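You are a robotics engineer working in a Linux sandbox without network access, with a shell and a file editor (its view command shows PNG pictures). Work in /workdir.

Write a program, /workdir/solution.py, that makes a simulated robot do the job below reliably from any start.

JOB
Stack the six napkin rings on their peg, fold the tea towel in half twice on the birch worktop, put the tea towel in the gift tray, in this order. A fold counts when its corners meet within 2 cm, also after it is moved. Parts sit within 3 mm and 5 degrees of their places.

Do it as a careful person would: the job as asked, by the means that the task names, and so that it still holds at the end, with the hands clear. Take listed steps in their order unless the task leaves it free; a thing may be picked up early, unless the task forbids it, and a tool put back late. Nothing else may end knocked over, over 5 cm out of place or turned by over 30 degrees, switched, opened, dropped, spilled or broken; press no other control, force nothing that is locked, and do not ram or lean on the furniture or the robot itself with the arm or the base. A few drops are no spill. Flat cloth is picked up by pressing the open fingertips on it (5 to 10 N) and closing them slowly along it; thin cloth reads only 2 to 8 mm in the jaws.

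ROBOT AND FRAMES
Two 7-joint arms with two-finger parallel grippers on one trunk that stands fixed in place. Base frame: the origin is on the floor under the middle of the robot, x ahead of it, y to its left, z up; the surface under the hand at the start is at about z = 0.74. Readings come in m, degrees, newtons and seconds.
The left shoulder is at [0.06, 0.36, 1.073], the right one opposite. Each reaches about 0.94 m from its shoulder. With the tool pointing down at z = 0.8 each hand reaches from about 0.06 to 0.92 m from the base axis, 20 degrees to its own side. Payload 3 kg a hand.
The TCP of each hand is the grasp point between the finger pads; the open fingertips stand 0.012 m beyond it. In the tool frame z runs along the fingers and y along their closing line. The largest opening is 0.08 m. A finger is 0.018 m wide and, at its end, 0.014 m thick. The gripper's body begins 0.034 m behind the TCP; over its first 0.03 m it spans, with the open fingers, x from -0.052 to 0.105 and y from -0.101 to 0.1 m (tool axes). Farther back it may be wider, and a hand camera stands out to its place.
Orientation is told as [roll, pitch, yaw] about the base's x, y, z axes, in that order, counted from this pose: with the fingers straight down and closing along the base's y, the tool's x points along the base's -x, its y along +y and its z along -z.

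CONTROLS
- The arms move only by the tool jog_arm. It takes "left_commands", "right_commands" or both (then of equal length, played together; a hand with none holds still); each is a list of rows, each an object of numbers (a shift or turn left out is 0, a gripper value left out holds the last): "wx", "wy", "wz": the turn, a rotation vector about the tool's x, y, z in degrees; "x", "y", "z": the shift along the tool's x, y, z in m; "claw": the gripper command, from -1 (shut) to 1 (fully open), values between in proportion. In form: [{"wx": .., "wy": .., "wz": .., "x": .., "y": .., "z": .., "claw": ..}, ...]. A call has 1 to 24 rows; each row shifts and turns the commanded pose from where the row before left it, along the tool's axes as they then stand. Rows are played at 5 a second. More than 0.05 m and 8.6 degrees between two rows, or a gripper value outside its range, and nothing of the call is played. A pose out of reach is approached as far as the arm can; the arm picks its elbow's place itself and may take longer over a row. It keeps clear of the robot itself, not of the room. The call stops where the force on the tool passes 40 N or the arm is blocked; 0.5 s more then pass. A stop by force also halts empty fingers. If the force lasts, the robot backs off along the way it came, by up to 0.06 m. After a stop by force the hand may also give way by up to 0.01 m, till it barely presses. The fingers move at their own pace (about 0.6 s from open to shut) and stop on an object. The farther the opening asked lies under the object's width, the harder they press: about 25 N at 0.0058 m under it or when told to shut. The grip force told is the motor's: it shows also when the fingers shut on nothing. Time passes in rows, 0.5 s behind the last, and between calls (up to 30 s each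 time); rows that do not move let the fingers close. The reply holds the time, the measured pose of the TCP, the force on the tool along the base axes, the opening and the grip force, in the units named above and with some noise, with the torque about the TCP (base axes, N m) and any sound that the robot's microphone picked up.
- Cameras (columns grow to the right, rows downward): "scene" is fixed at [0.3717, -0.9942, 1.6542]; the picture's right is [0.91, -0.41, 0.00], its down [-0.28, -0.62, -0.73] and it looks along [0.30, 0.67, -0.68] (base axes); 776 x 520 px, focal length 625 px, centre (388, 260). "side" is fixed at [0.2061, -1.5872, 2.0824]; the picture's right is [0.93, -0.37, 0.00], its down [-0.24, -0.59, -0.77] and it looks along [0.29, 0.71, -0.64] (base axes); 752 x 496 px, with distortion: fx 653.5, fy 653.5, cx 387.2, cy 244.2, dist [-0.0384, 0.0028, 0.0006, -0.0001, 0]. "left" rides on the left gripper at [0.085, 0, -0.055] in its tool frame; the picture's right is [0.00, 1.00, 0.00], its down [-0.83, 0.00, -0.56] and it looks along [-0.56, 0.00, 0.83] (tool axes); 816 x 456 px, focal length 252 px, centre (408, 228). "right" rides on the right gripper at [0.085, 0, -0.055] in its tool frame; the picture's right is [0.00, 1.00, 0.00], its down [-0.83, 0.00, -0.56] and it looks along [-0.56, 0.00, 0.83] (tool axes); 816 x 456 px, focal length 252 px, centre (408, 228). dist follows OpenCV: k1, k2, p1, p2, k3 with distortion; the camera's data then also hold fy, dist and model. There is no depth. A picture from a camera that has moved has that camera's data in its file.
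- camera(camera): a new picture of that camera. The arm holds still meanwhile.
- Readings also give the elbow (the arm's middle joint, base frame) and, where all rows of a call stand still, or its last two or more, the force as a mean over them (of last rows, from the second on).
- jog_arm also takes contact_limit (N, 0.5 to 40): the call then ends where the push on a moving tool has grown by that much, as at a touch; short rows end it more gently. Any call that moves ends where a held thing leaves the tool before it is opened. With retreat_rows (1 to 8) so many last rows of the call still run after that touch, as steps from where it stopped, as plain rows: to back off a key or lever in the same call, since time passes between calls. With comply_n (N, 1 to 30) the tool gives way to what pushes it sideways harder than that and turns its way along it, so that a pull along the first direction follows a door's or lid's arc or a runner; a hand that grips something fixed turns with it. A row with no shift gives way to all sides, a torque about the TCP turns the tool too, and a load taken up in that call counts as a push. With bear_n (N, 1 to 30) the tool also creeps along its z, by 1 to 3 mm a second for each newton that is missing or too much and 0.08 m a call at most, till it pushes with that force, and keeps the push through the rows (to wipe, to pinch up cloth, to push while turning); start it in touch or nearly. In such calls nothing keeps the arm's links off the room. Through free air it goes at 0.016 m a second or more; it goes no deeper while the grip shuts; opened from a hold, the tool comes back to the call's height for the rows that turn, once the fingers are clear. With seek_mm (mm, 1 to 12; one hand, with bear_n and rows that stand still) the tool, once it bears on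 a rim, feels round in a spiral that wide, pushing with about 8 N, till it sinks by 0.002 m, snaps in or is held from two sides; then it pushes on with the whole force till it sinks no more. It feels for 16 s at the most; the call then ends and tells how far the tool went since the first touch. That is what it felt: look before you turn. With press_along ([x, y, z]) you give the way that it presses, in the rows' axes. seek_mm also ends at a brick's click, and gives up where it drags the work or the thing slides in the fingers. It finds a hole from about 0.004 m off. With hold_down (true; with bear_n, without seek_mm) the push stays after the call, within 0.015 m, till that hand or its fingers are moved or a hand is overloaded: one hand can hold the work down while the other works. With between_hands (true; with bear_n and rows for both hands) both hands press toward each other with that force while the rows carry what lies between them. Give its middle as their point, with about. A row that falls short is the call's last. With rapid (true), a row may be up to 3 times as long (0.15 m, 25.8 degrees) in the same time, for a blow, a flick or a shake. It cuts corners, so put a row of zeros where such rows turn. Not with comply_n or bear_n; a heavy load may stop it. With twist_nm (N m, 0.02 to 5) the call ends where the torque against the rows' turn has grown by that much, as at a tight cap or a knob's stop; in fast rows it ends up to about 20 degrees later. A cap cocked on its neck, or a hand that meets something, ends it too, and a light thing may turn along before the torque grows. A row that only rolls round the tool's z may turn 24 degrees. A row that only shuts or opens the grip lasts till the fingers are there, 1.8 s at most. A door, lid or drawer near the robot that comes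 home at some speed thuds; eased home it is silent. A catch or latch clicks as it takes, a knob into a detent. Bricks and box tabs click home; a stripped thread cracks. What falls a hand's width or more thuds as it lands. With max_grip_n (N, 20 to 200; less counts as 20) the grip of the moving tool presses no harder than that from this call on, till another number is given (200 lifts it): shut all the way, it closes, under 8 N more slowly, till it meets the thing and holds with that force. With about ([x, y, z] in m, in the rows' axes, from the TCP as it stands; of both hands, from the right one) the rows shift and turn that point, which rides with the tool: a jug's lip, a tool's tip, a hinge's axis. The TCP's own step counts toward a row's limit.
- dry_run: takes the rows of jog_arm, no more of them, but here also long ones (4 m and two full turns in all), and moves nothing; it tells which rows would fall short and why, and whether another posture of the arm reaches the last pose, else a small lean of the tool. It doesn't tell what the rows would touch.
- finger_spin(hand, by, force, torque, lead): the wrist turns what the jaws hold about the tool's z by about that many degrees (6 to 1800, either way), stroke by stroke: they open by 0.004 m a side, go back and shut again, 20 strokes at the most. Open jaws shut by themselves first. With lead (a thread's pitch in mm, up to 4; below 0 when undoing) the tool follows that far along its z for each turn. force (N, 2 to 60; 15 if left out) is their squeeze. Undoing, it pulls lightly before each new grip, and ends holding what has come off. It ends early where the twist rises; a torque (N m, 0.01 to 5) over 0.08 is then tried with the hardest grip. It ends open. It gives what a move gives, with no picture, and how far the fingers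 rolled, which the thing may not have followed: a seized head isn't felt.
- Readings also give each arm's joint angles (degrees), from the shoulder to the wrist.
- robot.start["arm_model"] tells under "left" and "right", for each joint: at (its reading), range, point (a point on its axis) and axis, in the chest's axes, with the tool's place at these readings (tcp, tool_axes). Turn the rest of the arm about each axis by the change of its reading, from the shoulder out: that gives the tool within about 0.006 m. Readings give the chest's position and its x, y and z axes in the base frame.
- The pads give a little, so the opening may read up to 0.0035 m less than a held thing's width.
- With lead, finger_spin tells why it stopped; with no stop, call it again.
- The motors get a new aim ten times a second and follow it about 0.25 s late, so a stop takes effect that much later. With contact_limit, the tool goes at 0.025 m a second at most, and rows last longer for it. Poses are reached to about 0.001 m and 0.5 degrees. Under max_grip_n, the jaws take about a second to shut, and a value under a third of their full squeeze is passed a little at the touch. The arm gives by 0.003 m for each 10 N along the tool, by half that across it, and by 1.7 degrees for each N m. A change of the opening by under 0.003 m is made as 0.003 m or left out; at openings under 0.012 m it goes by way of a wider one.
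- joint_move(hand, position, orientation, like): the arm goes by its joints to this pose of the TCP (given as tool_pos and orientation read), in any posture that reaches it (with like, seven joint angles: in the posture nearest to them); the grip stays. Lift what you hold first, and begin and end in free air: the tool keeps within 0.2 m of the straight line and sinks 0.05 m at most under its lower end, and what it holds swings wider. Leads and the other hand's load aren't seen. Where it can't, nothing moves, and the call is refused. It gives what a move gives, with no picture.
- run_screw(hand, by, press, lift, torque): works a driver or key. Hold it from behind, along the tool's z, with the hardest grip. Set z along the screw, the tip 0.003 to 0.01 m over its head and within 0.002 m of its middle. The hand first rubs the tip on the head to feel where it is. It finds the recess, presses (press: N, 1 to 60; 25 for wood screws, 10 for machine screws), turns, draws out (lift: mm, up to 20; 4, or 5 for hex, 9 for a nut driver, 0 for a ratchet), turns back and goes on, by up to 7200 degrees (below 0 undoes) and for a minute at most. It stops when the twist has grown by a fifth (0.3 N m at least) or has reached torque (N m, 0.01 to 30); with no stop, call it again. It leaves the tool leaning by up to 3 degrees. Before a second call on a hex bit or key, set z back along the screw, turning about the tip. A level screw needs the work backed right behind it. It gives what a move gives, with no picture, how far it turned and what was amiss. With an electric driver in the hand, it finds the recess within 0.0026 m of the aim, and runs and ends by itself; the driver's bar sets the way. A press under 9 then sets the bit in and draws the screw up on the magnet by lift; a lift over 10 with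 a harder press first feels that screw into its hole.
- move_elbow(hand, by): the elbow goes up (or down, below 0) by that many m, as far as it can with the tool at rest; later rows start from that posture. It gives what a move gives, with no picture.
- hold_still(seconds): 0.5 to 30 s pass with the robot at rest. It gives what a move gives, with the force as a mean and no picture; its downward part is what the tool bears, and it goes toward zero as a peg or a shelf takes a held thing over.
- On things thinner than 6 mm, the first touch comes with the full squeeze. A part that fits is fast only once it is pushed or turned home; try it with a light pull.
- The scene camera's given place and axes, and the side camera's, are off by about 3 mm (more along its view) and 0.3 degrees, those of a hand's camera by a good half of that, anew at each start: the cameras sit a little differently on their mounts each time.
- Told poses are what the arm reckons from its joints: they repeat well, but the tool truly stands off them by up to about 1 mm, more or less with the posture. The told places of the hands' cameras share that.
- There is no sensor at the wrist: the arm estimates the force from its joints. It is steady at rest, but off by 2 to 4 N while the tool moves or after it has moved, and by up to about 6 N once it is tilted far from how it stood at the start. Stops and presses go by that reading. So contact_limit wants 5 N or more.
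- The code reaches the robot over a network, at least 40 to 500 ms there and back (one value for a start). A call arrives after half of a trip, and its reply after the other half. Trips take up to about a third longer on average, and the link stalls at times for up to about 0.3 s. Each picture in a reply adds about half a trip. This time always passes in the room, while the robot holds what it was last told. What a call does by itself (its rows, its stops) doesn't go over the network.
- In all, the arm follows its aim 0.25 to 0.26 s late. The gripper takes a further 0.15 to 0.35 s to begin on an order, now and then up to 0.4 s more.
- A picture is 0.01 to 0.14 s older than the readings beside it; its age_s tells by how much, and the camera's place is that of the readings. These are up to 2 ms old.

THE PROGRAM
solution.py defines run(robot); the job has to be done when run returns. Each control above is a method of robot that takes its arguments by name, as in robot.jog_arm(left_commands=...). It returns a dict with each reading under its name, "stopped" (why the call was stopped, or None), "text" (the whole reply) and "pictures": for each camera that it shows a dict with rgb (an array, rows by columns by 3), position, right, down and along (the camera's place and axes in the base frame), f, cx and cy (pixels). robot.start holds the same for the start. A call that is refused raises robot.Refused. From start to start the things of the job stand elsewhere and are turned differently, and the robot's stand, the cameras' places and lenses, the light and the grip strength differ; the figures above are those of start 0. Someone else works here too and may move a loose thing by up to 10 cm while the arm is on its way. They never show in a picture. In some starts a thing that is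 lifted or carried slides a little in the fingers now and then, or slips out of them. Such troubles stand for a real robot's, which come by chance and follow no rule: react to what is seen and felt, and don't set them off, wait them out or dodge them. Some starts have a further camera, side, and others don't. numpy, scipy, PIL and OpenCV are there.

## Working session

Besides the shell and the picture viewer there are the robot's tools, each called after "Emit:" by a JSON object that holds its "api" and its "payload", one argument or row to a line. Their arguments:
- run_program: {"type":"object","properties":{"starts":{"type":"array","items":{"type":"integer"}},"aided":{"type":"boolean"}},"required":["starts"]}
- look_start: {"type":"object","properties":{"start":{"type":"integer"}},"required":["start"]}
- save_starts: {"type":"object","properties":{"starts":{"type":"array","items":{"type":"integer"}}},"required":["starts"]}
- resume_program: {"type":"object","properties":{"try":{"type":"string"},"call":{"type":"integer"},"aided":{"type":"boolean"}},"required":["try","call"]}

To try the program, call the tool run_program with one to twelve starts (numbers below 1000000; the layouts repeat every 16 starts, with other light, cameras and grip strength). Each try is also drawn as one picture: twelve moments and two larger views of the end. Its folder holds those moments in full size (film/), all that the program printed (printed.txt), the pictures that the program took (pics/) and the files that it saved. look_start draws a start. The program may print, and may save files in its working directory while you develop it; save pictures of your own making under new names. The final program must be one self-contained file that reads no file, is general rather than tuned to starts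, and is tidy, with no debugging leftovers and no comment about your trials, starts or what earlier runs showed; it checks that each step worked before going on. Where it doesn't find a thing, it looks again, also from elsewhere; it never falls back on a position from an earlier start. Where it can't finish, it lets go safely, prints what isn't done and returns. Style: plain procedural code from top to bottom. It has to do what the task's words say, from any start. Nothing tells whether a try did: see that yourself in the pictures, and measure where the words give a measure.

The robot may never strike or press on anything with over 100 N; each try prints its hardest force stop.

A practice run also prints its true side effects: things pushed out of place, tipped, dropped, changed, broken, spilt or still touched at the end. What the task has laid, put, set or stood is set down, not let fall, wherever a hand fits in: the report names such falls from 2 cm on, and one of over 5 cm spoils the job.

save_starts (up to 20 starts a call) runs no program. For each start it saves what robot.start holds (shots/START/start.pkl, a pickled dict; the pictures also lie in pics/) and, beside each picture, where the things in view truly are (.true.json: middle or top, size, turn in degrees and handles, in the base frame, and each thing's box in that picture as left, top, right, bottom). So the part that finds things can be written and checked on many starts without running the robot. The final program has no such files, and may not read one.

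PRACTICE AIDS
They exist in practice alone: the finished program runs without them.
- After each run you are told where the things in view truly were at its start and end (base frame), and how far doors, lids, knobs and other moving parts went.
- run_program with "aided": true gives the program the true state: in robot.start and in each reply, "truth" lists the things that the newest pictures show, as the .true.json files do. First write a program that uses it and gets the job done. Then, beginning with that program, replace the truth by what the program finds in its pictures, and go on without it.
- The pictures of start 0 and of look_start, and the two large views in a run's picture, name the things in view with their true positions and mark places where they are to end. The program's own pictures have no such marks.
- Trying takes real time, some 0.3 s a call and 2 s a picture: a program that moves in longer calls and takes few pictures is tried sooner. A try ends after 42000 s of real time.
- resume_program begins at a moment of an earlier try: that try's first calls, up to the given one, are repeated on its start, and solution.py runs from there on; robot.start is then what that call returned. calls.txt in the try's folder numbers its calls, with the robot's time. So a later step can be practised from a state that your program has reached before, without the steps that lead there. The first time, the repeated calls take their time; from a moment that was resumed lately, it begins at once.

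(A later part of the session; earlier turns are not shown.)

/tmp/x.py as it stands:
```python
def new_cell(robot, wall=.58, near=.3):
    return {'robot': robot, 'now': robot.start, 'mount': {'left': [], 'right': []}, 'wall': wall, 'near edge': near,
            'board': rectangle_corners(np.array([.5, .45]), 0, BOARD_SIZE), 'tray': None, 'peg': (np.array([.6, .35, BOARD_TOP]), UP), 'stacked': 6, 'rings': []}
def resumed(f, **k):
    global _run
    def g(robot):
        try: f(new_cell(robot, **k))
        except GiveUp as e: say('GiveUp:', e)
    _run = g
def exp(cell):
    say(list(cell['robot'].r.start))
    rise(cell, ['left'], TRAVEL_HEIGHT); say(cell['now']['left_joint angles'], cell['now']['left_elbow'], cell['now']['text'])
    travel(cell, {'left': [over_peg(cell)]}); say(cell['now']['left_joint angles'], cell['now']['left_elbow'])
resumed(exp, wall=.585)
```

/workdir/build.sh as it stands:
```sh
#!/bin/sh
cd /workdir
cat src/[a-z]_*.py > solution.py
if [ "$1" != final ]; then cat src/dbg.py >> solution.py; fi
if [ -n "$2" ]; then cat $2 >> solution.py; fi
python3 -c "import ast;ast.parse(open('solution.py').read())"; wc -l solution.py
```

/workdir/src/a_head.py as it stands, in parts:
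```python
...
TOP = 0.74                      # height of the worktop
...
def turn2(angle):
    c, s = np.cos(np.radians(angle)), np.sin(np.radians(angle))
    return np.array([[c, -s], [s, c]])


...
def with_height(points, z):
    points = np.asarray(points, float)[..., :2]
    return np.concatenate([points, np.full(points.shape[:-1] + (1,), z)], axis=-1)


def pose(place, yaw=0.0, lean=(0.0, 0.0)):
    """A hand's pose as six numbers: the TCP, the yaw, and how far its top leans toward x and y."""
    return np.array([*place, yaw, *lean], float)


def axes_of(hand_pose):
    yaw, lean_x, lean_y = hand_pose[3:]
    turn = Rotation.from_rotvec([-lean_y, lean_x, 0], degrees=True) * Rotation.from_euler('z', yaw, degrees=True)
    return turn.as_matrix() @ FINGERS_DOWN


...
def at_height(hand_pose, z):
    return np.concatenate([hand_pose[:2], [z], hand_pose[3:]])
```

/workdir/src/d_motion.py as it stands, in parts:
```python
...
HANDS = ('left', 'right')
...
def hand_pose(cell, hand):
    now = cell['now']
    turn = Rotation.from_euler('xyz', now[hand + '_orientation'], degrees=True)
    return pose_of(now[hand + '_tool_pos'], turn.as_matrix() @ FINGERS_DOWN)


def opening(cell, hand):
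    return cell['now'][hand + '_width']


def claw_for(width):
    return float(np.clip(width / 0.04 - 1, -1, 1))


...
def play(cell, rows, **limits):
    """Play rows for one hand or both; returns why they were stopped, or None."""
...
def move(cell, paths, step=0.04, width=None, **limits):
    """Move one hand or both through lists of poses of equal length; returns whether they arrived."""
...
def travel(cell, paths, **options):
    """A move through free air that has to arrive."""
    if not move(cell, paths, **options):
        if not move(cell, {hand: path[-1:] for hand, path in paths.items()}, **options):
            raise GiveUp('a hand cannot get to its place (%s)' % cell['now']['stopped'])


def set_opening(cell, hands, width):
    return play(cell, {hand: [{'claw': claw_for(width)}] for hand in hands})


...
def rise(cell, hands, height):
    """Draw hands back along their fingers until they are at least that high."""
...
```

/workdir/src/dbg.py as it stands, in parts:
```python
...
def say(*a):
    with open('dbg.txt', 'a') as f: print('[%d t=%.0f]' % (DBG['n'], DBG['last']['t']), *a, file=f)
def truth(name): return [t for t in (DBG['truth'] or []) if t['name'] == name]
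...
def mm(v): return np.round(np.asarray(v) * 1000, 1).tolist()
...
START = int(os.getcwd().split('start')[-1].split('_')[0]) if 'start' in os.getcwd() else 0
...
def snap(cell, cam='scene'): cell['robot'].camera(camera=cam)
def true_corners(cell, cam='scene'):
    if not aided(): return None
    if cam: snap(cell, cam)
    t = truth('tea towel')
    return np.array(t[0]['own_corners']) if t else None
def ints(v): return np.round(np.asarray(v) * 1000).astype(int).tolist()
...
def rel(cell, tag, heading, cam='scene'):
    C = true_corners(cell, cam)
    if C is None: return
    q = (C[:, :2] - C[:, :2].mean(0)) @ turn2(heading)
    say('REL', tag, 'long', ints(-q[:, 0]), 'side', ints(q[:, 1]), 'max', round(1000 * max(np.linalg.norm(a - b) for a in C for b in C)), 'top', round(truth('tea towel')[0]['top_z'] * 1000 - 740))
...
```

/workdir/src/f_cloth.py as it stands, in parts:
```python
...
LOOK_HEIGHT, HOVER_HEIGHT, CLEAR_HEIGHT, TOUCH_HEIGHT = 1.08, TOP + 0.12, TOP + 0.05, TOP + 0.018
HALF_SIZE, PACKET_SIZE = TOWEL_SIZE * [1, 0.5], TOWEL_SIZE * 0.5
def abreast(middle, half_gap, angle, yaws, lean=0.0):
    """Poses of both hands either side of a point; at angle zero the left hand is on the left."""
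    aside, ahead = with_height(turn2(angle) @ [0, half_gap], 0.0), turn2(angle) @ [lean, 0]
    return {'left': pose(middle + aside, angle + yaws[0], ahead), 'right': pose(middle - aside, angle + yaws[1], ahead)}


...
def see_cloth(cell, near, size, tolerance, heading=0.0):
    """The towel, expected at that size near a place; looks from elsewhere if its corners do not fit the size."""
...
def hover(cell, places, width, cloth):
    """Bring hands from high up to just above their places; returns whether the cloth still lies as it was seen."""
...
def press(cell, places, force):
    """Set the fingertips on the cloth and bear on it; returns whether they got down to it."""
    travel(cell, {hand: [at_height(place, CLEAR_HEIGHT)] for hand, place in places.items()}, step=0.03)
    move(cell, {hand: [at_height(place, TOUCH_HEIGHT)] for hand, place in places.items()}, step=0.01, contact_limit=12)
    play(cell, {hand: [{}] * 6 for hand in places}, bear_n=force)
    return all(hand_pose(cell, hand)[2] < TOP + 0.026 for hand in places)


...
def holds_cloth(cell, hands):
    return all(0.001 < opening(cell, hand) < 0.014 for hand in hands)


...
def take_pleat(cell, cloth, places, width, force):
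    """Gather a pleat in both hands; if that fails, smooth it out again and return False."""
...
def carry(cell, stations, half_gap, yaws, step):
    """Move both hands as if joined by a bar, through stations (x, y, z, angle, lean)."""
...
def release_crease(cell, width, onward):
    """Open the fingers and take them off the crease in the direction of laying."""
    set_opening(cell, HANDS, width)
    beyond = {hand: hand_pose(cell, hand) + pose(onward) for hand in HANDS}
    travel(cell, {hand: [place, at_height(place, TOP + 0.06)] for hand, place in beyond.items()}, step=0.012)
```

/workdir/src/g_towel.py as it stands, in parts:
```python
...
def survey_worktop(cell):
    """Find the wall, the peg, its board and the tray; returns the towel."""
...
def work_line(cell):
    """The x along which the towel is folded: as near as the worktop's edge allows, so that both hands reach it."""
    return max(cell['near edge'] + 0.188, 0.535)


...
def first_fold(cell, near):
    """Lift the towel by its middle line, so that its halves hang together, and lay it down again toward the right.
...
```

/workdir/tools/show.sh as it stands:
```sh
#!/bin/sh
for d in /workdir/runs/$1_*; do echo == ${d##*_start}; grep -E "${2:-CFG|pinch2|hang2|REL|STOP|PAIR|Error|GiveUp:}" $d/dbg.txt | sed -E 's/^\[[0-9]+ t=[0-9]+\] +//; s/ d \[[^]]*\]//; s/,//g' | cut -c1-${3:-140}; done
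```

```bash
cd /workdir && cat > exp/y0.py <<'E'
def go(f):
    global _run
    def g(robot):
        cell = {'robot': robot, 'now': robot.start, 'mount': {'left': [], 'right': []}, 'wall': np.inf,
                'near edge': {10: .25, 14: .35}.get(START % 16, .3), 'board': None, 'tray': None, 'peg': None, 'stacked': 0, 'rings': []}
        try: f(cell)
        except GiveUp as e: say('GiveUp:', e)
    _run = g
def index(first): return (START - first) // 16 * 2 + (START % 16 == 14)
def to_half(cell):
    travel(cell, {'right': [pose((0.5, -0.2, LOOK_HEIGHT))]})
    return first_fold(cell, survey_worktop(cell)['centre'])
def pinch_on(cell, hands, force, toward, step=.006):
    """close; the TCP drifts toward the finger that stays (a base direction), or not at all"""
    for _ in range(3):
        rows = {}
        for h in hands:
            s = 0 if toward is None else np.sign(axes_of(hand_pose(cell, h))[:2, 1] @ toward); rows[h] = []
            for gap in np.arange(max(opening(cell, k) for k in hands) - step, 0.011, -step):
                rows[h] += [{'y': float(step / 2 * s)}] * (toward is not None) + [{'claw': claw_for(gap)}]
            rows[h] += [{'claw': -1.0}, {}]
        if not play(cell, rows, bear_n=force): break
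    return holds_cloth(cell, hands)
def unpinch(cell, hands, force, toward, w, step=.008):
    rows = {}
    for h in hands:
        s = 0 if toward is None else -np.sign(axes_of(hand_pose(cell, h))[:2, 1] @ toward); rows[h] = []
        for gap in np.arange(.016, w + .001, step):
            rows[h] += [{'y': float(step / 2 * s)}] * (toward is not None) + [{'claw': claw_for(gap)}]
    play(cell, rows, bear_n=force)
def where(cell, tag, cam='scene'):
    C = true_corners(cell, cam); L = hand_pose(cell, 'left')
    if C is not None: say(tag, 'x', ints(C[:, 0] - L[0]), 'y', ints(C[:, 1] - L[1]), 'z', ints(C[:, 2] - TOP), 'L', ints(L[:3]), 'w', mm([opening(cell, h) for h in HANDS]), 'top', round(truth('tea towel')[0]['top_z'] * 1000 - 740))
def edge_fold(cell, near, d, w, hl, hr, short, low, brush, force=7):
    towel = see_cloth(cell, near, HALF_SIZE, 0.012); far, close = towel['corners'][2:]
    angle = np.degrees(np.arctan2(*(far - close)[::-1])); Q = turn2(angle); half = (.228 - hl - hr) / 2; Y = (-90., 90.)
    mid = far + Q @ [-d + w / 2, -hl - half]
    places = abreast(with_height(mid, TOP), half, angle, Y)
    hover(cell, places, w, towel); press(cell, places, force); where(cell, 'E press')
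    pinch_on(cell, HANDS, force, -Q[:, 0]); where(cell, 'E pinch'); snap(cell, 'left')
    a = (hand_pose(cell, 'left')[:2] + hand_pose(cell, 'right')[:2]) / 2; b = close + Q @ [d + short, -hl - half]
    way = [(*(a + (b - a) * (1 - np.cos(t)) / 2), TOP + .014 + (low - .002) * t / np.pi + .105 * np.sin(t), angle, 0) for t in np.linspace(0, np.pi, 11)]
    carry(cell, way, half, Y, .016); where(cell, 'E laid'); snap(cell, 'left')
    set_opening(cell, HANDS, .03 if brush else .06); where(cell, 'E open'); snap(cell, 'left')
    if brush: travel(cell, {h: [hand_pose(cell, h) + pose((*(-brush * Q[:, 0]), 0))] for h in HANDS}, step=.01)
    rise(cell, HANDS, .81); where(cell, 'E free'); snap(cell, 'left'); rel(cell, 'free', 0, None)
    return close + Q @ [.086, -.114]
def ridge_fold(cell, near, hr, offr, offl=-.003, w=.08, hl=.025):
    towel = see_cloth(cell, near, HALF_SIZE, 0.012); far, close = towel['corners'][2:]; yaws = (-90., 90.)
    Q = turn2(np.degrees(np.arctan2(*(far - close)[::-1])))
    L, R = ((far + close) / 2 + Q @ v for v in ([offl, -hl], [offr, hr - .228]))
    half_gap = np.linalg.norm(L - R) / 2; near = (L + R) / 2; angle = np.degrees(np.arctan2(*(L - R)[::-1])) - 90
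    take_pleat(cell, towel, abreast(with_height(near, TOP), half_gap, angle, yaws), w, 10)
    x, y, high = work_line(cell) - 0.125, near[1], TOP + 0.185
    lay = [(x + onward, y, TOP + height, 0, 0) for onward, height in ((0.0, 0.185), (0.12, 0.14), (0.23, 0.06), (0.27, 0.025))]
    carry(cell, [(*near, TOP + 0.014, angle, 0), (*near, high, angle, 0), lay[0]], half_gap, yaws, 0.014)
    cell['now'] = cell['robot'].hold_still(seconds=1.0)
    carry(cell, lay, half_gap, yaws, 0.016)
    release_crease(cell, 0.035, (0.035, 0.0, 0.005)); rel(cell, 'free', 0)
    return np.array([x + 0.2, L[1] - .09])
def pleat_trial(cell, near, side, g, w, aside, force, shift, anchor=True):
    """side 1: by the first crease (toward -y), 0: by the second (toward +x); carried along shift"""
    packet = see_cloth(cell, near, PACKET_SIZE, 0.04)
    travel(cell, {'left': [pose((0.55, 0.33, LOOK_HEIGHT))]})
    heading = packet['yaw'] - 90 * side; Q = turn2(heading); d = Q[:, 0]
    q = (packet['outline'] - packet['centre']) @ Q
    front = np.median(q[(abs(q[:, 1] - aside) < .02) & (q[:, 0] > 0), 0])
    place = {'right': pose(with_height(packet['centre'] + Q @ [front - g, aside], TOP), heading + 90)}
    hover(cell, place, w, packet); press(cell, place, force)
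    pinch_on(cell, ['right'], force, -d if anchor else None); say('T', side, g, w, aside, 'w', mm(opening(cell, 'right'))); rel(cell, 'gripped', packet['yaw'])
    p = hand_pose(cell, 'right'); e = p + pose((*(shift * d), 0))
    move(cell, {'right': [at_height(p, TOP + .065), at_height(e - pose((*(.04 * d), 0)), TOP + .065), at_height(e, TOP + .02)]}, step=.01); rel(cell, 'moved', packet['yaw'])
    play(cell, {'right': [{}] * 5}, bear_n=6); unpinch(cell, ['right'], 6, -d, w)
    rise(cell, ['right'], .83); rel(cell, 'end', packet['yaw']); snap(cell, 'right')
    return packet['centre'] + shift * d
E
cat exp/y0.py - > /tmp/x.py <<'E'
def exp(cell):
    k = index(842); say('CFG', k)
    near = to_half(cell)
    if k < 8:
        cfg = [(.03, .045, .022, .055, .004, .010, .05), (.03, .045, .022, .055, .004, .010, 0), (.022, .035, .022, .055, .004, .010, .045), (.04, .055, .022, .055, .004, .012, .06),
               (.03, .045, .015, .03, .004, .014, .05), (.022, .035, .015, .055, .004, .008, 0), (.03, .03, .022, .055, .004, .010, .05), (.045, .06, .022, .04, .004, .010, .07)][k]
        say('CFG', cfg); near = edge_fold(cell, near, *cfg)
    else:
        cfg = [(.07, -.003), (.085, -.003), (.06, -.003), (.015, -.003)][k - 8]
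        say('CFG', cfg); near = ridge_fold(cell, near, *cfg)
    near = pleat_trial(cell, near, 1, (.058, .05)[k % 2], .08, 0.0, 9, .12)
go(exp)
E
./build.sh dbg /tmp/x.py; python3 -c "print([842+16*(k//2)+4*(k%2) for k in range(12)], 842%16)"
```

```text
1504 solution.py
[842, 846, 858, 862, 874, 878, 890, 894, 906, 910, 922, 926] 10
```

Emit:
{"api": "run_program", "payload": {
  "starts": [842,846,858,862,874,878,890,894,906,910,922,926],
  "aided": true
}}

```text
start 842: the program ran to its end; ended at 173 s after 102 calls; force stops 0; side effects: none; picture: runs/029_start842/film.png
truly, at the start (base frame, m): napkin ring middle [0.302, 0.423, 0.758], turned 164.0 degrees; napkin ring middle [0.28, 0.531, 0.754], turned 173.0 degrees; napkin ring middle [0.397, 0.393, 0.758], turned -40.0 degrees; napkin ring middle [0.404, 0.497, 0.758], turned -60.0 degrees; napkin ring middle [0.469, 0.359, 0.754], turned -175.0 degrees; napkin ring middle [0.483, 0.531, 0.758], turned 170.0 degrees; tea towel middle [0.664, 0.173, 0.741], its own corners [[0.82, 0.418, 0.741], [0.484, 0.395, 0.752], [0.512, -0.063, 0.741], [0.845, -0.041, 0.747]], 100% lying open; birch worktop top [0.648, 0.09, 0.74], turned -90.0 degrees; gift tray top [0.5, -0.344, 0.744], turned -96.0 degrees; wooden peg middle [0.57, 0.455, 0.818], turned -90.0 degrees; ring board middle [0.453, 0.455, 0.744], turned -90.0 degrees
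truly, at the end (base frame, m): napkin ring middle [0.302, 0.423, 0.758], turned 164.0 degrees; napkin ring middle [0.28, 0.531, 0.754], turned 173.0 degrees; napkin ring middle [0.397, 0.393, 0.758], turned -40.0 degrees; napkin ring middle [0.404, 0.497, 0.758], turned -60.0 degrees; napkin ring middle [0.469, 0.359, 0.754], turned -174.0 degrees; napkin ring middle [0.483, 0.531, 0.758], turned 170.0 degrees; tea towel middle [0.456, -0.062, 0.747], its own corners [[0.353, 0.004, 0.751], [0.401, 0.075, 0.743], [0.396, 0.088, 0.741], [0.527, 0.011, 0.757]], 31% lying open; birch worktop top [0.648, 0.09, 0.74], turned -90.0 degrees; gift tray top [0.501, -0.347, 0.744], turned -96.0 degrees; gift tray middle [0.501, -0.347, 0.752], turned -96.0 degrees; wooden peg middle [0.57, 0.455, 0.818], turned -90.0 degrees; ring board middle [0.453, 0.455, 0.744], turned -90.0 degrees

start 846: the program ran to its end; ended at 188 s after 103 calls; force stops 0; side effects: none; picture: runs/029_start846/film.png
truly, at the start (base frame, m): napkin ring middle [0.381, 0.271, 0.755], turned 112.0 degrees; napkin ring middle [0.426, 0.347, 0.758], turned 160.0 degrees; napkin ring middle [0.469, 0.216, 0.755], turned 92.0 degrees; napkin ring middle [0.504, 0.347, 0.758], turned -60.0 degrees; napkin ring middle [0.581, 0.263, 0.759], turned 9.0 degrees; napkin ring middle [0.582, 0.347, 0.758], turned 80.0 degrees; tea towel middle [0.667, 0.009, 0.741], its own corners [[0.864, 0.223, 0.741], [0.53, 0.259, 0.75], [0.476, -0.197, 0.741], [0.81, -0.235, 0.741]], 100% lying open; birch worktop top [0.748, -0.06, 0.74], turned -90.0 degrees; gift tray top [0.567, -0.487, 0.744], turned -85.0 degrees; wooden peg middle [0.67, 0.305, 0.818], turned -90.0 degrees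; ring board middle [0.553, 0.305, 0.744], turned -90.0 degrees; gift tray middle [0.567, -0.487, 0.752], turned -85.0 degrees
truly, at the end (base frame, m): napkin ring middle [0.381, 0.271, 0.755], turned 112.0 degrees; napkin ring middle [0.426, 0.347, 0.758], turned 160.0 degrees; napkin ring middle [0.469, 0.216, 0.755], turned 92.0 degrees; napkin ring middle [0.504, 0.347, 0.758], turned -60.0 degrees; napkin ring middle [0.582, 0.262, 0.758], turned 10.0 degrees; napkin ring middle [0.582, 0.347, 0.758], turned 80.0 degrees; tea towel middle [0.463, -0.054, 0.746], its own corners [[0.408, 0.036, 0.757], [0.427, 0.099, 0.743], [0.412, 0.099, 0.741], [0.617, -0.051, 0.741]], 33% lying open; birch worktop top [0.748, -0.06, 0.74], turned -90.0 degrees; gift tray top [0.567, -0.487, 0.744], turned -85.0 degrees; wooden peg middle [0.67, 0.305, 0.818], turned -90.0 degrees; ring board middle [0.553, 0.305, 0.744], turned -90.0 degrees; gift tray middle [0.567, -0.487, 0.752], turned -85.0 degrees

start 858: the program ran to its end; ended at 222 s after 103 calls; force stops 0; side effects: none; picture: runs/029_start858/film.png
truly, at the start (base frame, m): napkin ring middle [0.302, 0.423, 0.758], turned 164.0 degrees; napkin ring middle [0.28, 0.53, 0.754], turned 173.0 degrees; napkin ring middle [0.397, 0.393, 0.758], turned -40.0 degrees; napkin ring middle [0.404, 0.497, 0.758], turned -60.0 degrees; napkin ring middle [0.469, 0.359, 0.754], turned -175.0 degrees; napkin ring middle [0.483, 0.531, 0.758], turned 170.0 degrees; tea towel middle [0.664, 0.173, 0.741], its own corners [[0.82, 0.418, 0.741], [0.485, 0.395, 0.752], [0.512, -0.063, 0.741], [0.845, -0.042, 0.747]], 100% lying open; birch worktop top [0.648, 0.09, 0.74], turned -90.0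 degrees; gift tray top [0.5, -0.345, 0.744], turned -96.0 degrees; wooden peg middle [0.57, 0.455, 0.818], turned -90.0 degrees; ring board middle [0.453, 0.455, 0.744], turned -90.0 degrees; card leaflet middle [0.942, 0.09, 0.873], turned -90.0 degrees
truly, at the end (base frame, m): napkin ring middle [0.302, 0.423, 0.758], turned 164.0 degrees; napkin ring middle [0.28, 0.53, 0.754], turned 173.0 degrees; napkin ring middle [0.397, 0.393, 0.758], turned -40.0 degrees; napkin ring middle [0.404, 0.497, 0.758], turned -60.0 degrees; napkin ring middle [0.469, 0.359, 0.754], turned -174.0 degrees; napkin ring middle [0.483, 0.531, 0.758], turned 170.0 degrees; tea towel middle [0.451, -0.097, 0.75], its own corners [[0.326, -0.026, 0.741], [0.363, -0.002, 0.742], [0.346, -0.011, 0.741], [0.614, -0.092, 0.741]], 30% lying open; birch worktop top [0.648, 0.09, 0.74], turned -90.0 degrees; gift tray top [0.5, -0.345, 0.744], turned -96.0 degrees; gift tray middle [0.5, -0.345, 0.752], turned -96.0 degrees; wooden peg middle [0.57, 0.455, 0.818], turned -90.0 degrees; ring board middle [0.453, 0.455, 0.744], turned -90.0 degrees

start 862: the program ran to its end; ended at 175 s after 103 calls; force stops 0; side effects: none; picture: runs/029_start862/film.png
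truly, at the start (base frame, m): napkin ring middle [0.381, 0.271, 0.755], turned 112.0 degrees; napkin ring middle [0.426, 0.347, 0.758], turned 160.0 degrees; napkin ring middle [0.469, 0.216, 0.755], turned 92.0 degrees; napkin ring middle [0.504, 0.347, 0.758], turned -60.0 degrees; napkin ring middle [0.581, 0.263, 0.759], turned 9.0 degrees; napkin ring middle [0.582, 0.347, 0.758], turned 80.0 degrees; tea towel middle [0.667, 0.009, 0.741], its own corners [[0.864, 0.223, 0.741], [0.53, 0.259, 0.75], [0.476, -0.197, 0.741], [0.81, -0.235, 0.741]], 100% lying open; birch worktop top [0.748, -0.06, 0.74], turned -90.0 degrees; gift tray top [0.567, -0.487, 0.744], turned -85.0 degrees; wooden peg middle [0.67, 0.305, 0.818], turned -90.0 degrees; ring board middle [0.553, 0.305, 0.744], turned -90.0 degrees
truly, at the end (base frame, m): napkin ring middle [0.381, 0.271, 0.755], turned 112.0 degrees; napkin ring middle [0.426, 0.347, 0.758], turned 160.0 degrees; napkin ring middle [0.469, 0.216, 0.755], turned 92.0 degrees; napkin ring middle [0.504, 0.347, 0.758], turned -60.0 degrees; napkin ring middle [0.582, 0.262, 0.758], turned 10.0 degrees; napkin ring middle [0.582, 0.347, 0.758], turned 80.0 degrees; tea towel middle [0.473, -0.092, 0.748], its own corners [[0.377, 0.002, 0.754], [0.37, -0.002, 0.743], [0.367, 0.005, 0.741], [0.556, 0.007, 0.742]], 27% lying open; birch worktop top [0.748, -0.06, 0.74], turned -90.0 degrees; gift tray top [0.567, -0.487, 0.744], turned -85.0 degrees; wooden peg middle [0.67, 0.305, 0.818], turned -90.0 degrees; ring board middle [0.553, 0.305, 0.744], turned -90.0 degrees; gift tray middle [0.567, -0.487, 0.752], turned -85.0 degrees

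start 874: the program ran to its end; ended at 197 s after 101 calls; force stops 0; side effects: none; picture: runs/029_start874/film.png
truly, at the start (base frame, m): napkin ring middle [0.302, 0.423, 0.758], turned 164.0 degrees; napkin ring middle [0.28, 0.53, 0.754], turned 173.0 degrees; napkin ring middle [0.397, 0.393, 0.758], turned -40.0 degrees; napkin ring middle [0.404, 0.497, 0.758], turned -60.0 degrees; napkin ring middle [0.469, 0.359, 0.754], turned -175.0 degrees; napkin ring middle [0.483, 0.531, 0.758], turned 170.0 degrees; tea towel middle [0.664, 0.173, 0.741], its own corners [[0.82, 0.418, 0.741], [0.485, 0.395, 0.752], [0.512, -0.063, 0.741], [0.845, -0.042, 0.747]], 100% lying open; birch worktop top [0.648, 0.09, 0.74], turned -90.0 degrees; gift tray top [0.5, -0.345, 0.744], turned -96.0 degrees; wooden peg middle [0.57, 0.455, 0.818], turned -90.0 degrees; ring board middle [0.453, 0.455, 0.744], turned -90.0 degrees
truly, at the end (base frame, m): napkin ring middle [0.302, 0.423, 0.758], turned 164.0 degrees; napkin ring middle [0.28, 0.53, 0.754], turned 173.0 degrees; napkin ring middle [0.397, 0.393, 0.758], turned -40.0 degrees; napkin ring middle [0.404, 0.497, 0.758], turned -60.0 degrees; napkin ring middle [0.469, 0.359, 0.754], turned -174.0 degrees; napkin ring middle [0.483, 0.531, 0.758], turned 170.0 degrees; tea towel middle [0.453, -0.093, 0.746], its own corners [[0.363, 0.021, 0.752], [0.38, 0.021, 0.743], [0.38, 0.033, 0.741], [0.571, -0.105, 0.741]], 28% lying open; birch worktop top [0.648, 0.09, 0.74], turned -90.0 degrees; gift tray top [0.5, -0.345, 0.744], turned -96.0 degrees; gift tray middle [0.5, -0.345, 0.752], turned -96.0 degrees; wooden peg middle [0.57, 0.455, 0.818], turned -90.0 degrees; ring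 board middle [0.453, 0.455, 0.744], turned -90.0 degrees

start 878: the program ran to its end; ended at 122 s after 72 calls; force stops 0; side effects: fair towel is still touched; picture: runs/029_start878/film.png
truly, at the start (base frame, m): napkin ring middle [0.381, 0.271, 0.755], turned 112.0 degrees; napkin ring middle [0.426, 0.347, 0.758], turned 160.0 degrees; napkin ring middle [0.469, 0.216, 0.755], turned 92.0 degrees; napkin ring middle [0.504, 0.347, 0.758], turned -60.0 degrees; napkin ring middle [0.581, 0.263, 0.759], turned 9.0 degrees; napkin ring middle [0.582, 0.347, 0.758], turned 80.0 degrees; tea towel middle [0.667, 0.009, 0.741], its own corners [[0.865, 0.223, 0.741], [0.53, 0.259, 0.75], [0.476, -0.197, 0.741], [0.81, -0.235, 0.741]], 100% lying open; birch worktop top [0.748, -0.06, 0.74], turned -90.0 degrees; gift tray top [0.567, -0.487, 0.744], turned -85.0 degrees; wooden peg middle [0.67, 0.305, 0.818], turned -90.0 degrees; ring board middle [0.553, 0.305, 0.744], turned -90.0 degrees
truly, at the end (base frame, m): napkin ring middle [0.381, 0.271, 0.755], turned 112.0 degrees; napkin ring middle [0.426, 0.347, 0.758], turned 160.0 degrees; napkin ring middle [0.469, 0.216, 0.755], turned 92.0 degrees; napkin ring middle [0.504, 0.347, 0.758], turned -60.0 degrees; napkin ring middle [0.582, 0.262, 0.758], turned 9.0 degrees; napkin ring middle [0.582, 0.347, 0.758], turned 80.0 degrees; tea towel middle [0.537, 0.026, 0.742], its own corners [[0.712, 0.134, 0.743], [0.375, 0.144, 0.742], [0.371, 0.133, 0.741], [0.707, 0.128, 0.741]], 51% lying open; birch worktop top [0.748, -0.06, 0.74], turned -90.0 degrees; gift tray top [0.567, -0.487, 0.744], turned -85.0 degrees; wooden peg middle [0.67, 0.305, 0.818], turned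 -90.0 degrees; ring board middle [0.553, 0.305, 0.744], turned -90.0 degrees; card leaflet middle [1.042, -0.06, 0.873], turned -90.0 degrees

start 890: the program ran to its end; ended at 193 s after 103 calls; force stops 0; side effects: none; picture: runs/029_start890/film.png
truly, at the start (base frame, m): napkin ring middle [0.302, 0.423, 0.758], turned 164.0 degrees; napkin ring middle [0.28, 0.531, 0.754], turned 173.0 degrees; napkin ring middle [0.397, 0.393, 0.758], turned -40.0 degrees; napkin ring middle [0.404, 0.497, 0.758], turned -60.0 degrees; napkin ring middle [0.469, 0.359, 0.754], turned -175.0 degrees; napkin ring middle [0.483, 0.531, 0.758], turned 170.0 degrees; tea towel middle [0.664, 0.173, 0.741], its own corners [[0.82, 0.418, 0.741], [0.484, 0.395, 0.752], [0.512, -0.063, 0.741], [0.845, -0.041, 0.747]], 100% lying open; birch worktop top [0.648, 0.09, 0.74], turned -90.0 degrees; gift tray top [0.5, -0.344, 0.744], turned -96.0 degrees; wooden peg middle [0.57, 0.455, 0.818], turned -90.0 degrees; ring board middle [0.453, 0.455, 0.744], turned -90.0 degrees
truly, at the end (base frame, m): napkin ring middle [0.302, 0.423, 0.758], turned 164.0 degrees; napkin ring middle [0.28, 0.531, 0.754], turned 173.0 degrees; napkin ring middle [0.397, 0.393, 0.758], turned -40.0 degrees; napkin ring middle [0.404, 0.497, 0.758], turned -60.0 degrees; napkin ring middle [0.469, 0.359, 0.754], turned -174.0 degrees; napkin ring middle [0.483, 0.531, 0.758], turned 170.0 degrees; tea towel middle [0.446, -0.074, 0.747], its own corners [[0.343, 0.037, 0.749], [0.373, 0.038, 0.743], [0.37, 0.048, 0.741], [0.588, -0.086, 0.741]], 30% lying open; birch worktop top [0.648, 0.09, 0.74], turned -90.0 degrees; gift tray top [0.501, -0.347, 0.744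], turned -96.0 degrees; gift tray middle [0.501, -0.347, 0.752], turned -96.0 degrees; wooden peg middle [0.57, 0.455, 0.818], turned -90.0 degrees; ring board middle [0.453, 0.455, 0.744], turned -90.0 degrees

start 894: the program ran to its end; ended at 188 s after 103 calls; force stops 0; side effects: none; picture: runs/029_start894/film.png
truly, at the start (base frame, m): napkin ring middle [0.381, 0.271, 0.755], turned 112.0 degrees; napkin ring middle [0.426, 0.347, 0.758], turned 160.0 degrees; napkin ring middle [0.469, 0.216, 0.755], turned 92.0 degrees; napkin ring middle [0.504, 0.347, 0.758], turned -60.0 degrees; napkin ring middle [0.581, 0.263, 0.759], turned 9.0 degrees; napkin ring middle [0.582, 0.347, 0.758], turned 80.0 degrees; tea towel middle [0.667, 0.009, 0.741], its own corners [[0.864, 0.223, 0.741], [0.53, 0.259, 0.75], [0.476, -0.197, 0.741], [0.81, -0.235, 0.741]], 100% lying open; birch worktop top [0.748, -0.06, 0.74], turned -90.0 degrees; gift tray top [0.567, -0.487, 0.744], turned -85.0 degrees; wooden peg middle [0.67, 0.305, 0.818], turned -90.0 degrees; ring board middle [0.553, 0.305, 0.744], turned -90.0 degrees; gift tray middle [0.567, -0.487, 0.752], turned -85.0 degrees
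truly, at the end (base frame, m): napkin ring middle [0.381, 0.271, 0.755], turned 112.0 degrees; napkin ring middle [0.426, 0.347, 0.758], turned 160.0 degrees; napkin ring middle [0.469, 0.216, 0.755], turned 92.0 degrees; napkin ring middle [0.504, 0.347, 0.758], turned -60.0 degrees; napkin ring middle [0.582, 0.262, 0.758], turned 10.0 degrees; napkin ring middle [0.582, 0.347, 0.758], turned 80.0 degrees; tea towel middle [0.401, -0.1, 0.744], its own corners [[0.32, 0.025, 0.744], [0.344, 0.034, 0.739], [0.338, 0.028, 0.738], [0.536, -0.135, 0.741]], 27% lying open; birch worktop top [0.748, -0.06, 0.74], turned -90.0 degrees; gift tray top [0.567, -0.487, 0.744], turned -85.0 degrees; wooden peg middle [0.67, 0.305, 0.818], turned -90.0 degrees; ring board middle [0.553, 0.305, 0.744], turned -90.0 degrees; gift tray middle [0.567, -0.487, 0.752], turned -85.0 degrees

start 906: the program ran to its end; ended at 209 s after 97 calls; force stops 0; side effects: none; picture: runs/029_start906/film.png
truly, at the start (base frame, m): napkin ring middle [0.302, 0.423, 0.758], turned 164.0 degrees; napkin ring middle [0.28, 0.531, 0.754], turned 173.0 degrees; napkin ring middle [0.397, 0.393, 0.758], turned -40.0 degrees; napkin ring middle [0.404, 0.497, 0.758], turned -60.0 degrees; napkin ring middle [0.469, 0.359, 0.754], turned -175.0 degrees; napkin ring middle [0.483, 0.531, 0.758], turned 170.0 degrees; tea towel middle [0.664, 0.173, 0.741], its own corners [[0.82, 0.418, 0.741], [0.484, 0.395, 0.752], [0.512, -0.063, 0.741], [0.845, -0.041, 0.747]], 100% lying open; birch worktop top [0.648, 0.09, 0.74], turned -90.0 degrees; gift tray top [0.5, -0.344, 0.744], turned -96.0 degrees; wooden peg middle [0.57, 0.455, 0.818], turned -90.0 degrees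; ring board middle [0.453, 0.455, 0.744], turned -90.0 degrees
truly, at the end (base frame, m): napkin ring middle [0.302, 0.423, 0.758], turned 164.0 degrees; napkin ring middle [0.28, 0.531, 0.754], turned 173.0 degrees; napkin ring middle [0.397, 0.393, 0.758], turned -40.0 degrees; napkin ring middle [0.404, 0.497, 0.758], turned -60.0 degrees; napkin ring middle [0.469, 0.359, 0.754], turned -174.0 degrees; napkin ring middle [0.483, 0.531, 0.758], turned 170.0 degrees; tea towel middle [0.635, -0.073, 0.747], its own corners [[0.569, 0.044, 0.741], [0.562, 0.019, 0.746], [0.557, 0.029, 0.744], [0.559, 0.042, 0.743]], 25% lying open; birch worktop top [0.648, 0.09, 0.74], turned -90.0 degrees; gift tray top [0.5, -0.344, 0.744], turned -96.0 degrees; gift tray middle [0.5, -0.344, 0.752], turned -96.0 degrees; wooden peg middle [0.57, 0.455, 0.818], turned -90.0 degrees; ring board middle [0.453, 0.455, 0.744], turned -90.0 degrees; card leaflet middle [0.942, 0.09, 0.873], turned -90.0 degrees

start 910: the program ran to its end; ended at 178 s after 80 calls; force stops 0; side effects: none; picture: runs/029_start910/film.png
truly, at the start (base frame, m): napkin ring middle [0.381, 0.271, 0.755], turned 112.0 degrees; napkin ring middle [0.426, 0.347, 0.758], turned 160.0 degrees; napkin ring middle [0.469, 0.216, 0.755], turned 92.0 degrees; napkin ring middle [0.504, 0.347, 0.758], turned -60.0 degrees; napkin ring middle [0.581, 0.263, 0.759], turned 9.0 degrees; napkin ring middle [0.582, 0.347, 0.758], turned 80.0 degrees; tea towel middle [0.667, 0.009, 0.741], its own corners [[0.865, 0.223, 0.741], [0.53, 0.259, 0.75], [0.476, -0.197, 0.741], [0.81, -0.235, 0.741]], 100% lying open; birch worktop top [0.748, -0.06, 0.74], turned -90.0 degrees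; gift tray top [0.567, -0.487, 0.744], turned -85.0 degrees; wooden peg middle [0.67, 0.305, 0.818], turned -90.0 degrees; ring board middle [0.553, 0.305, 0.744], turned -90.0 degrees
truly, at the end (base frame, m): napkin ring middle [0.381, 0.271, 0.755], turned 112.0 degrees; napkin ring middle [0.426, 0.347, 0.758], turned 160.0 degrees; napkin ring middle [0.469, 0.216, 0.755], turned 92.0 degrees; napkin ring middle [0.504, 0.347, 0.758], turned -60.0 degrees; napkin ring middle [0.582, 0.262, 0.758], turned 10.0 degrees; napkin ring middle [0.582, 0.347, 0.758], turned 80.0 degrees; tea towel middle [0.628, 0.032, 0.744], its own corners [[0.565, 0.151, 0.741], [0.555, 0.149, 0.742], [0.545, 0.142, 0.742], [0.544, 0.135, 0.741]], 27% lying open; birch worktop top [0.748, -0.06, 0.74], turned -90.0 degrees; gift tray top [0.567, -0.487, 0.744], turned -85.0 degrees; wooden peg middle [0.67, 0.305, 0.818], turned -90.0 degrees; ring board middle [0.553, 0.305, 0.744], turned -90.0 degrees; card leaflet middle [1.042, -0.06, 0.873], turned -90.0 degrees

start 922: the program ran to its end; ended at 214 s after 96 calls; force stops 0; side effects: none; picture: runs/029_start922/film.png
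truly, at the start (base frame, m): napkin ring middle [0.302, 0.423, 0.758], turned 164.0 degrees; napkin ring middle [0.28, 0.531, 0.754], turned 173.0 degrees; napkin ring middle [0.397, 0.393, 0.758], turned -40.0 degrees; napkin ring middle [0.404, 0.497, 0.758], turned -60.0 degrees; napkin ring middle [0.469, 0.359, 0.754], turned -175.0 degrees; napkin ring middle [0.483, 0.531, 0.758], turned 170.0 degrees; tea towel middle [0.664, 0.173, 0.741], its own corners [[0.82, 0.418, 0.741], [0.484, 0.395, 0.752], [0.512, -0.063, 0.741], [0.845, -0.041, 0.747]], 100% lying open; birch worktop top [0.648, 0.09, 0.74], turned -90.0 degrees; gift tray top [0.5, -0.344, 0.744], turned -96.0 degrees; wooden peg middle [0.57, 0.455, 0.818], turned -90.0 degrees; ring board middle [0.453, 0.455, 0.744], turned -90.0 degrees
truly, at the end (base frame, m): napkin ring middle [0.302, 0.423, 0.758], turned 164.0 degrees; napkin ring middle [0.28, 0.531, 0.754], turned 173.0 degrees; napkin ring middle [0.397, 0.393, 0.758], turned -40.0 degrees; napkin ring middle [0.404, 0.497, 0.758], turned -60.0 degrees; napkin ring middle [0.469, 0.359, 0.754], turned -174.0 degrees; napkin ring middle [0.483, 0.531, 0.758], turned 170.0 degrees; tea towel middle [0.631, -0.073, 0.747], its own corners [[0.562, 0.036, 0.741], [0.562, 0.022, 0.746], [0.552, 0.03, 0.744], [0.552, 0.037, 0.743]], 24% lying open; birch worktop top [0.648, 0.09, 0.74], turned -90.0 degrees; gift tray top [0.5, -0.344, 0.744], turned -96.0 degrees; gift tray middle [0.5, -0.344, 0.752], turned -96.0 degrees; wooden peg middle [0.57, 0.455, 0.818], turned -90.0 degrees; ring board middle [0.453, 0.455, 0.744], turned -90.0 degrees; card leaflet middle [0.942, 0.09, 0.873], turned -90.0 degrees

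start 926: the program ran to its end; ended at 189 s after 95 calls; force stops 0; side effects: none; picture: runs/029_start926/film.png
truly, at the start (base frame, m): napkin ring middle [0.381, 0.271, 0.755], turned 112.0 degrees; napkin ring middle [0.426, 0.347, 0.758], turned 160.0 degrees; napkin ring middle [0.469, 0.216, 0.755], turned 92.0 degrees; napkin ring middle [0.504, 0.347, 0.758], turned -60.0 degrees; napkin ring middle [0.581, 0.263, 0.759], turned 9.0 degrees; napkin ring middle [0.582, 0.347, 0.758], turned 80.0 degrees; tea towel middle [0.667, 0.009, 0.741], its own corners [[0.865, 0.223, 0.741], [0.53, 0.259, 0.75], [0.476, -0.197, 0.741], [0.81, -0.235, 0.741]], 100% lying open; birch worktop top [0.748, -0.06, 0.74], turned -90.0 degrees; gift tray top [0.567, -0.487, 0.744], turned -85.0 degrees; wooden peg middle [0.67, 0.305, 0.818], turned -90.0 degrees; ring board middle [0.553, 0.305, 0.744], turned -90.0 degrees
truly, at the end (base frame, m): napkin ring middle [0.381, 0.271, 0.755], turned 112.0 degrees; napkin ring middle [0.426, 0.347, 0.758], turned 160.0 degrees; napkin ring middle [0.469, 0.216, 0.755], turned 92.0 degrees; napkin ring middle [0.504, 0.347, 0.758], turned -60.0 degrees; napkin ring middle [0.582, 0.262, 0.758], turned 10.0 degrees; napkin ring middle [0.582, 0.347, 0.758], turned 80.0 degrees; tea towel middle [0.627, -0.087, 0.748], its own corners [[0.541, 0.01, 0.741], [0.536, 0.009, 0.741], [0.532, -0.004, 0.744], [0.531, -0.002, 0.742]], 23% lying open; birch worktop top [0.748, -0.06, 0.74], turned -90.0 degrees; gift tray top [0.567, -0.487, 0.744], turned -85.0 degrees; wooden peg middle [0.67, 0.305, 0.818], turned -90.0 degrees; ring board middle [0.553, 0.305, 0.744], turned -90.0 degrees;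 gift tray middle [0.567, -0.487, 0.752], turned -85.0 degrees; card leaflet middle [1.042, -0.06, 0.873], turned -90.0 degrees
```

```bash
cd /workdir; tools/show.sh 029 "CFG \(|PAIR|\] E |REL|\] T |STOP|Error|GiveUp|pinch2" 125
```

```text
== 842
PAIR c0-c3 [1 -1] c1-c2 [3 -5]
CFG (0.03 0.045 0.022 0.055 0.004 0.01 0.05)
E press x [7 -329 -332 6] y [23 21 26 24] z [4 3 1 1] L [697 113 755] w [44.8 45.1] top 14
E pinch x [1 -306 -308 25] y [20 14 19 22] z [3 3 1 1] L [683 113 755] w [2.4 2.4] top 16
E laid x [1 -27 -30 140] y [19 6 11 9] z [8 3 1 2] L [399 116 760] w [2.4 2.2] top 38
E open x [2 -27 -30 140] y [5 4 9 7] z [33 3 1 2] L [399 117 759] w [30.5 30.2] top 38
E free x [6 23 20 190] y [10 4 9 7] z [13 3 1 2] L [349 117 810] w [30.5 30.2] top 38
REL free long [54 37 40 -130] side [3 -4 2 -1] max 184 top 38
T 1 0.058 0.08 0.0 w 4.3
REL gripped long [52 36 38 -127] side [7 1 6 -14] max 180 top 36
REL moved long [68 15 20 -104] side [-35 32 45 -43] max 172 top 33
REL end long [70 16 19 -104] side [-35 32 45 -43] max 174 top 39
== 846
PAIR c0-c3 [4 7] c1-c2 [3 8]
CFG (0.03 0.045 0.022 0.055 0.004 0.01 0)
E press x [6 -332 -335 1] y [23 27 18 17] z [4 2 1 1] L [705 120 755] w [45.4 45.4] top 14
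E pinch x [7 -308 -313 20] y [20 18 10 15] z [5 2 1 1] L [690 119 755] w [2.5 2.2] top 16
E laid x [7 -24 -30 218] y [19 13 4 -83] z [9 1 1 1] L [407 125 759] w [2.5 2.2] top 43
E open x [15 -24 -30 221] y [20 15 6 -80] z [13 2 1 1] L [407 124 760] w [60.1 59.8] top 41
E free x [16 -23 -29 222] y [20 14 5 -81] z [13 2 1 1] L [406 124 810] w [60.1 59.8] top 42
REL free long [31 70 76 -176] side [30 25 16 -70] max 265 top 42
T 1 0.05 0.08 0.0 w 3.6
REL gripped long [31 66 73 -169] side [33 25 17 -74] max 259 top 51
REL moved long [56 37 53 -146] side [-12 53 52 -94] max 247 top 52
REL end long [58 39 54 -151] side [-10 53 53 -97] max 254 top 49
== 858
PAIR c0-c3 [1 -1] c1-c2 [3 -5]
CFG (0.022 0.035 0.022 0.055 0.004 0.01 0.045)
E press x [2 -333 -336 1] y [23 21 26 24] z [3 3 1 1] L [701 112 754] w [35.0 35.3] top 14
STOP jog_arm {'bear_n': 7} stopped in row 8 (left hand): the held thing left the tool; the commanded pose is now the measured
E pinch x [-1 -304 -321 6] y [15 30 25 15] z [1 2 1 1] L [690 111 754] w [1.9 1.7] top 19
E laid x [10 -5 -22 237] y [12 24 19 -101] z [5 2 1 1] L [391 114 759] w [1.9 1.7] top 26
E open x [15 -4 -21 238] y [10 23 18 -102] z [4 2 1 1] L [391 115 759] w [30.0 29.5] top 28
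E free x [-8 29 12 271] y [0 24 19 -99] z [1 2 1 1] L [346 114 810] w [30.0 29.5] top 32
REL free long [84 47 64 -195] side [14 38 33 -85] max 296 top 32
T 1 0.058 0.08 0.0 w 7.4
REL gripped long [80 49 66 -194] side [12 35 29 -75] max 287 top 50
REL moved long [74 51 68 -192] side [7 28 20 -56] max 273 top 54
REL end long [86 49 66 -202] side [7 31 22 -60] max 295 top 38
== 862
PAIR c0-c3 [2 -2] c1-c2 [3 -2]
CFG (0.04 0.055 0.022 0.055 0.004 0.012 0.06)
E press x [12 -324 -327 10] y [23 22 24 25] z [3 3 1 1] L [696 112 754] w [55.0 55.3] top 16
E pinch x [2 -299 -303 29] y [20 22 25 24] z [3 3 1 1] L [676 112 754] w [4.3 5.5] top 20
E laid x [1 -34 -37 150] y [20 20 24 16] z [8 3 1 2] L [412 114 760] w [2.5 2.2] top 38
E open x [3 -34 -38 150] y [15 19 22 15] z [20 3 1 2] L [412 115 760] w [30.5 30.2] top 37
E free x [31 25 21 208] y [20 19 22 14] z [14 3 1 2] L [353 115 810] w [30.5 30.2] top 37
REL free long [40 46 50 -137] side [1 0 3 -5] max 187 top 37
T 1 0.05 0.08 0.0 w 7.0
REL gripped long [41 47 50 -138] side [0 -1 3 -3] max 188 top 51
REL moved long [41 47 49 -138] side [-2 -4 2 4] max 187 top 52
REL end long [41 48 50 -139] side [-1 -5 2 3] max 189 top 42
== 874
PAIR c0-c3 [1 -1] c1-c2 [3 -5]
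CFG (0.03 0.045 0.015 0.03 0.004 0.014 0.05)
E press x [6 -330 -332 5] y [14 12 17 15] z [3 3 1 1] L [699 121 754] w [45.1 45.1] top 14
E pinch x [1 -308 -310 26] y [9 11 16 14] z [2 3 1 1] L [683 121 755] w [2.4 5.8] top 15
E laid x [0 -29 -31 182] y [10 7 12 -102] z [11 3 1 1] L [400 123 763] w [2.4 2.1] top 29
E open x [12 -29 -30 182] y [12 7 12 -103] z [10 3 1 1] L [400 123 763] w [30.4 30.1] top 33
E free x [10 21 20 228] y [9 7 12 -108] z [16 2 1 1] L [350 123 809] w [30.4 30.1] top 30
REL free long [60 49 50 -158] side [29 27 32 -88] max 248 top 30
T 1 0.058 0.08 0.0 w 6.1
REL gripped long [59 46 48 -153] side [27 27 34 -87] max 240 top 48
REL moved long [59 43 45 -147] side [26 27 39 -92] max 238 top 49
REL end long [61 44 44 -149] side [27 28 40 -95] max 243 top 29
== 878
PAIR c0-c3 [4 9] c1-c2 [3 11]
CFG (0.022 0.035 0.015 0.055 0.004 0.008 0)
E press x [1 -336 -340 -3] y [15 16 5 6] z [3 2 1 1] L [708 128 755] w [35.7 35.0] top 15
E pinch x [5 -324 -327 1] y [12 17 5 5] z [1 2 1 0] L [696 128 755] w [0.0 1.8] top 15
STOP jog_arm {} stopped in row 3 (left hand): the held thing left the tool; the commanded pose is now the measured one [0.688
GiveUp: the towel slipped out of the fingers
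== 890
PAIR c0-c3 [1 -1] c1-c2 [2 -5]
CFG (0.03 0.03 0.022 0.055 0.004 0.01 0.05)
E press x [15 -322 -324 14] y [21 22 27 22] z [3 3 1 1] L [693 113 754] w [30.0 30.2] top 14
E pinch x [3 -308 -311 20] y [19 23 27 17] z [4 3 1 1] L [684 112 754] w [2.5 2.8] top 20
E laid x [2 -24 -28 205] y [18 18 21 -90] z [9 3 1 1] L [401 117 759] w [2.5 2.7] top 31
E open x [13 -25 -28 205] y [10 16 19 -91] z [7 3 1 1] L [401 118 759] w [29.5 29.5] top 41
E free x [-30 0 -4 231] y [10 13 16 -89] z [9 3 1 1] L [351 119 809] w [29.5 29.5] top 37
REL free long [79 49 53 -182] side [22 25 28 -77] max 279 top 37
STOP jog_arm {'bear_n': 9} stopped in row 21 (right hand): the held thing left the tool; the commanded pose is now the measur
T 1 0.058 0.08 0.0 w 7.6
REL gripped long [74 44 46 -164] side [35 33 36 -104] max 275 top 55
REL moved long [72 43 45 -160] side [31 31 41 -103] max 269 top 53
REL end long [73 43 45 -161] side [34 32 43 -109] max 274 top 44
== 894
PAIR c0-c3 [3 7] c1-c2 [3 7]
CFG (0.045 0.06 0.022 0.04 0.004 0.01 0.07)
E press x [14 -324 -327 10] y [24 26 19 17] z [3 1 1 1] L [697 119 755] w [60.3 59.8] top 14
E pinch x [1 -294 -298 36] y [6 19 12 15] z [4 1 1 1] L [673 118 755] w [2.4 2.4] top 25
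E laid x [0 -40 -45 195] y [7 16 9 -107] z [8 1 1 1] L [422 121 759] w [2.4 2.4] top 33
E open x [-2 -40 -45 204] y [13 16 9 -107] z [18 1 1 1] L [422 121 759] w [30.4 29.5] top 38
E free x [11 27 20 216] y [12 19 14 -162] z [16 1 1 1] L [353 123 810] w [30.4 29.5] top 39
REL free long [57 41 48 -147] side [41 48 43 -133] max 269 top 39
T 1 0.05 0.08 0.0 w 8.6
REL gripped long [64 50 55 -169] side [27 37 30 -94] max 262 top 51
REL moved long [67 51 55 -173] side [21 33 25 -79] max 261 top 54
REL end long [72 51 55 -177] side [20 34 27 -81] max 269 top 38
== 906
PAIR c0-c3 [1 0] c1-c2 [2 -5]
CFG (0.07 -0.003)
pinch2 across [136 -127 -131 138] along [28 25 29 29] z [3 3 1 1] w [6.7 7.0]
REL free long [-7 -3 7 5] side [5 -7 -4 5] max 16 top 37
T 1 0.058 0.08 0.0 w 7.2
REL gripped long [-7 -5 6 6] side [6 -10 -3 7] max 20 top 44
REL moved long [-7 -3 6 4] side [11 -15 -5 8] max 27 top 40
REL end long [-8 0 5 2] side [10 -15 -4 9] max 26 top 33
== 910
PAIR c0-c3 [4 3] c1-c2 [3 6]
CFG (0.085 -0.003)
pinch2 across [134 -127 -131 135] along [33 31 27 28] z [3 1 1 1] w [7.0 3.3]
STOP jog_arm {} stopped in row 1 (left hand): the arm was blocked (forearm on something outside); the commanded pose is now t
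REL free long [-13 -3 7 8] side [7 5 -2 -9] max 26 top 29
GiveUp: a hand cannot get to its place (None)
== 922
PAIR c0-c3 [1 -1] c1-c2 [2 -5]
CFG (0.06 -0.003)
pinch2 across [136 -126 -130 138] along [31 23 27 31] z [3 3 1 1] w [6.5 5.0]
REL free long [-6 -4 6 4] side [4 -5 -2 4] max 14 top 32
T 1 0.058 0.08 0.0 w 7.7
REL gripped long [-5 -7 6 5] side [5 -9 -1 5] max 19 top 44
REL moved long [-5 -6 5 5] side [6 -10 -1 6] max 20 top 42
REL end long [-5 -5 5 5] side [5 -9 -1 6] max 18 top 38
== 926
PAIR c0-c3 [2 6] c1-c2 [3 4]
CFG (0.015 -0.003)
pinch2 across [134 -129 -134 136] along [27 26 21 19] z [3 1 1 1] w [7.1 7.4]
REL free long [-3 -5 2 8] side [3 8 -4 -8] max 21 top 25
T 1 0.05 0.08 0.0 w 7.7
REL gripped long [-3 -5 1 7] side [3 9 -3 -8] max 21 top 42
REL moved long [-5 -2 3 4] side [7 5 -7 -5] max 16 top 45
REL end long [-6 -1 3 4] side [7 6 -7 -5] max 17 top 36
```

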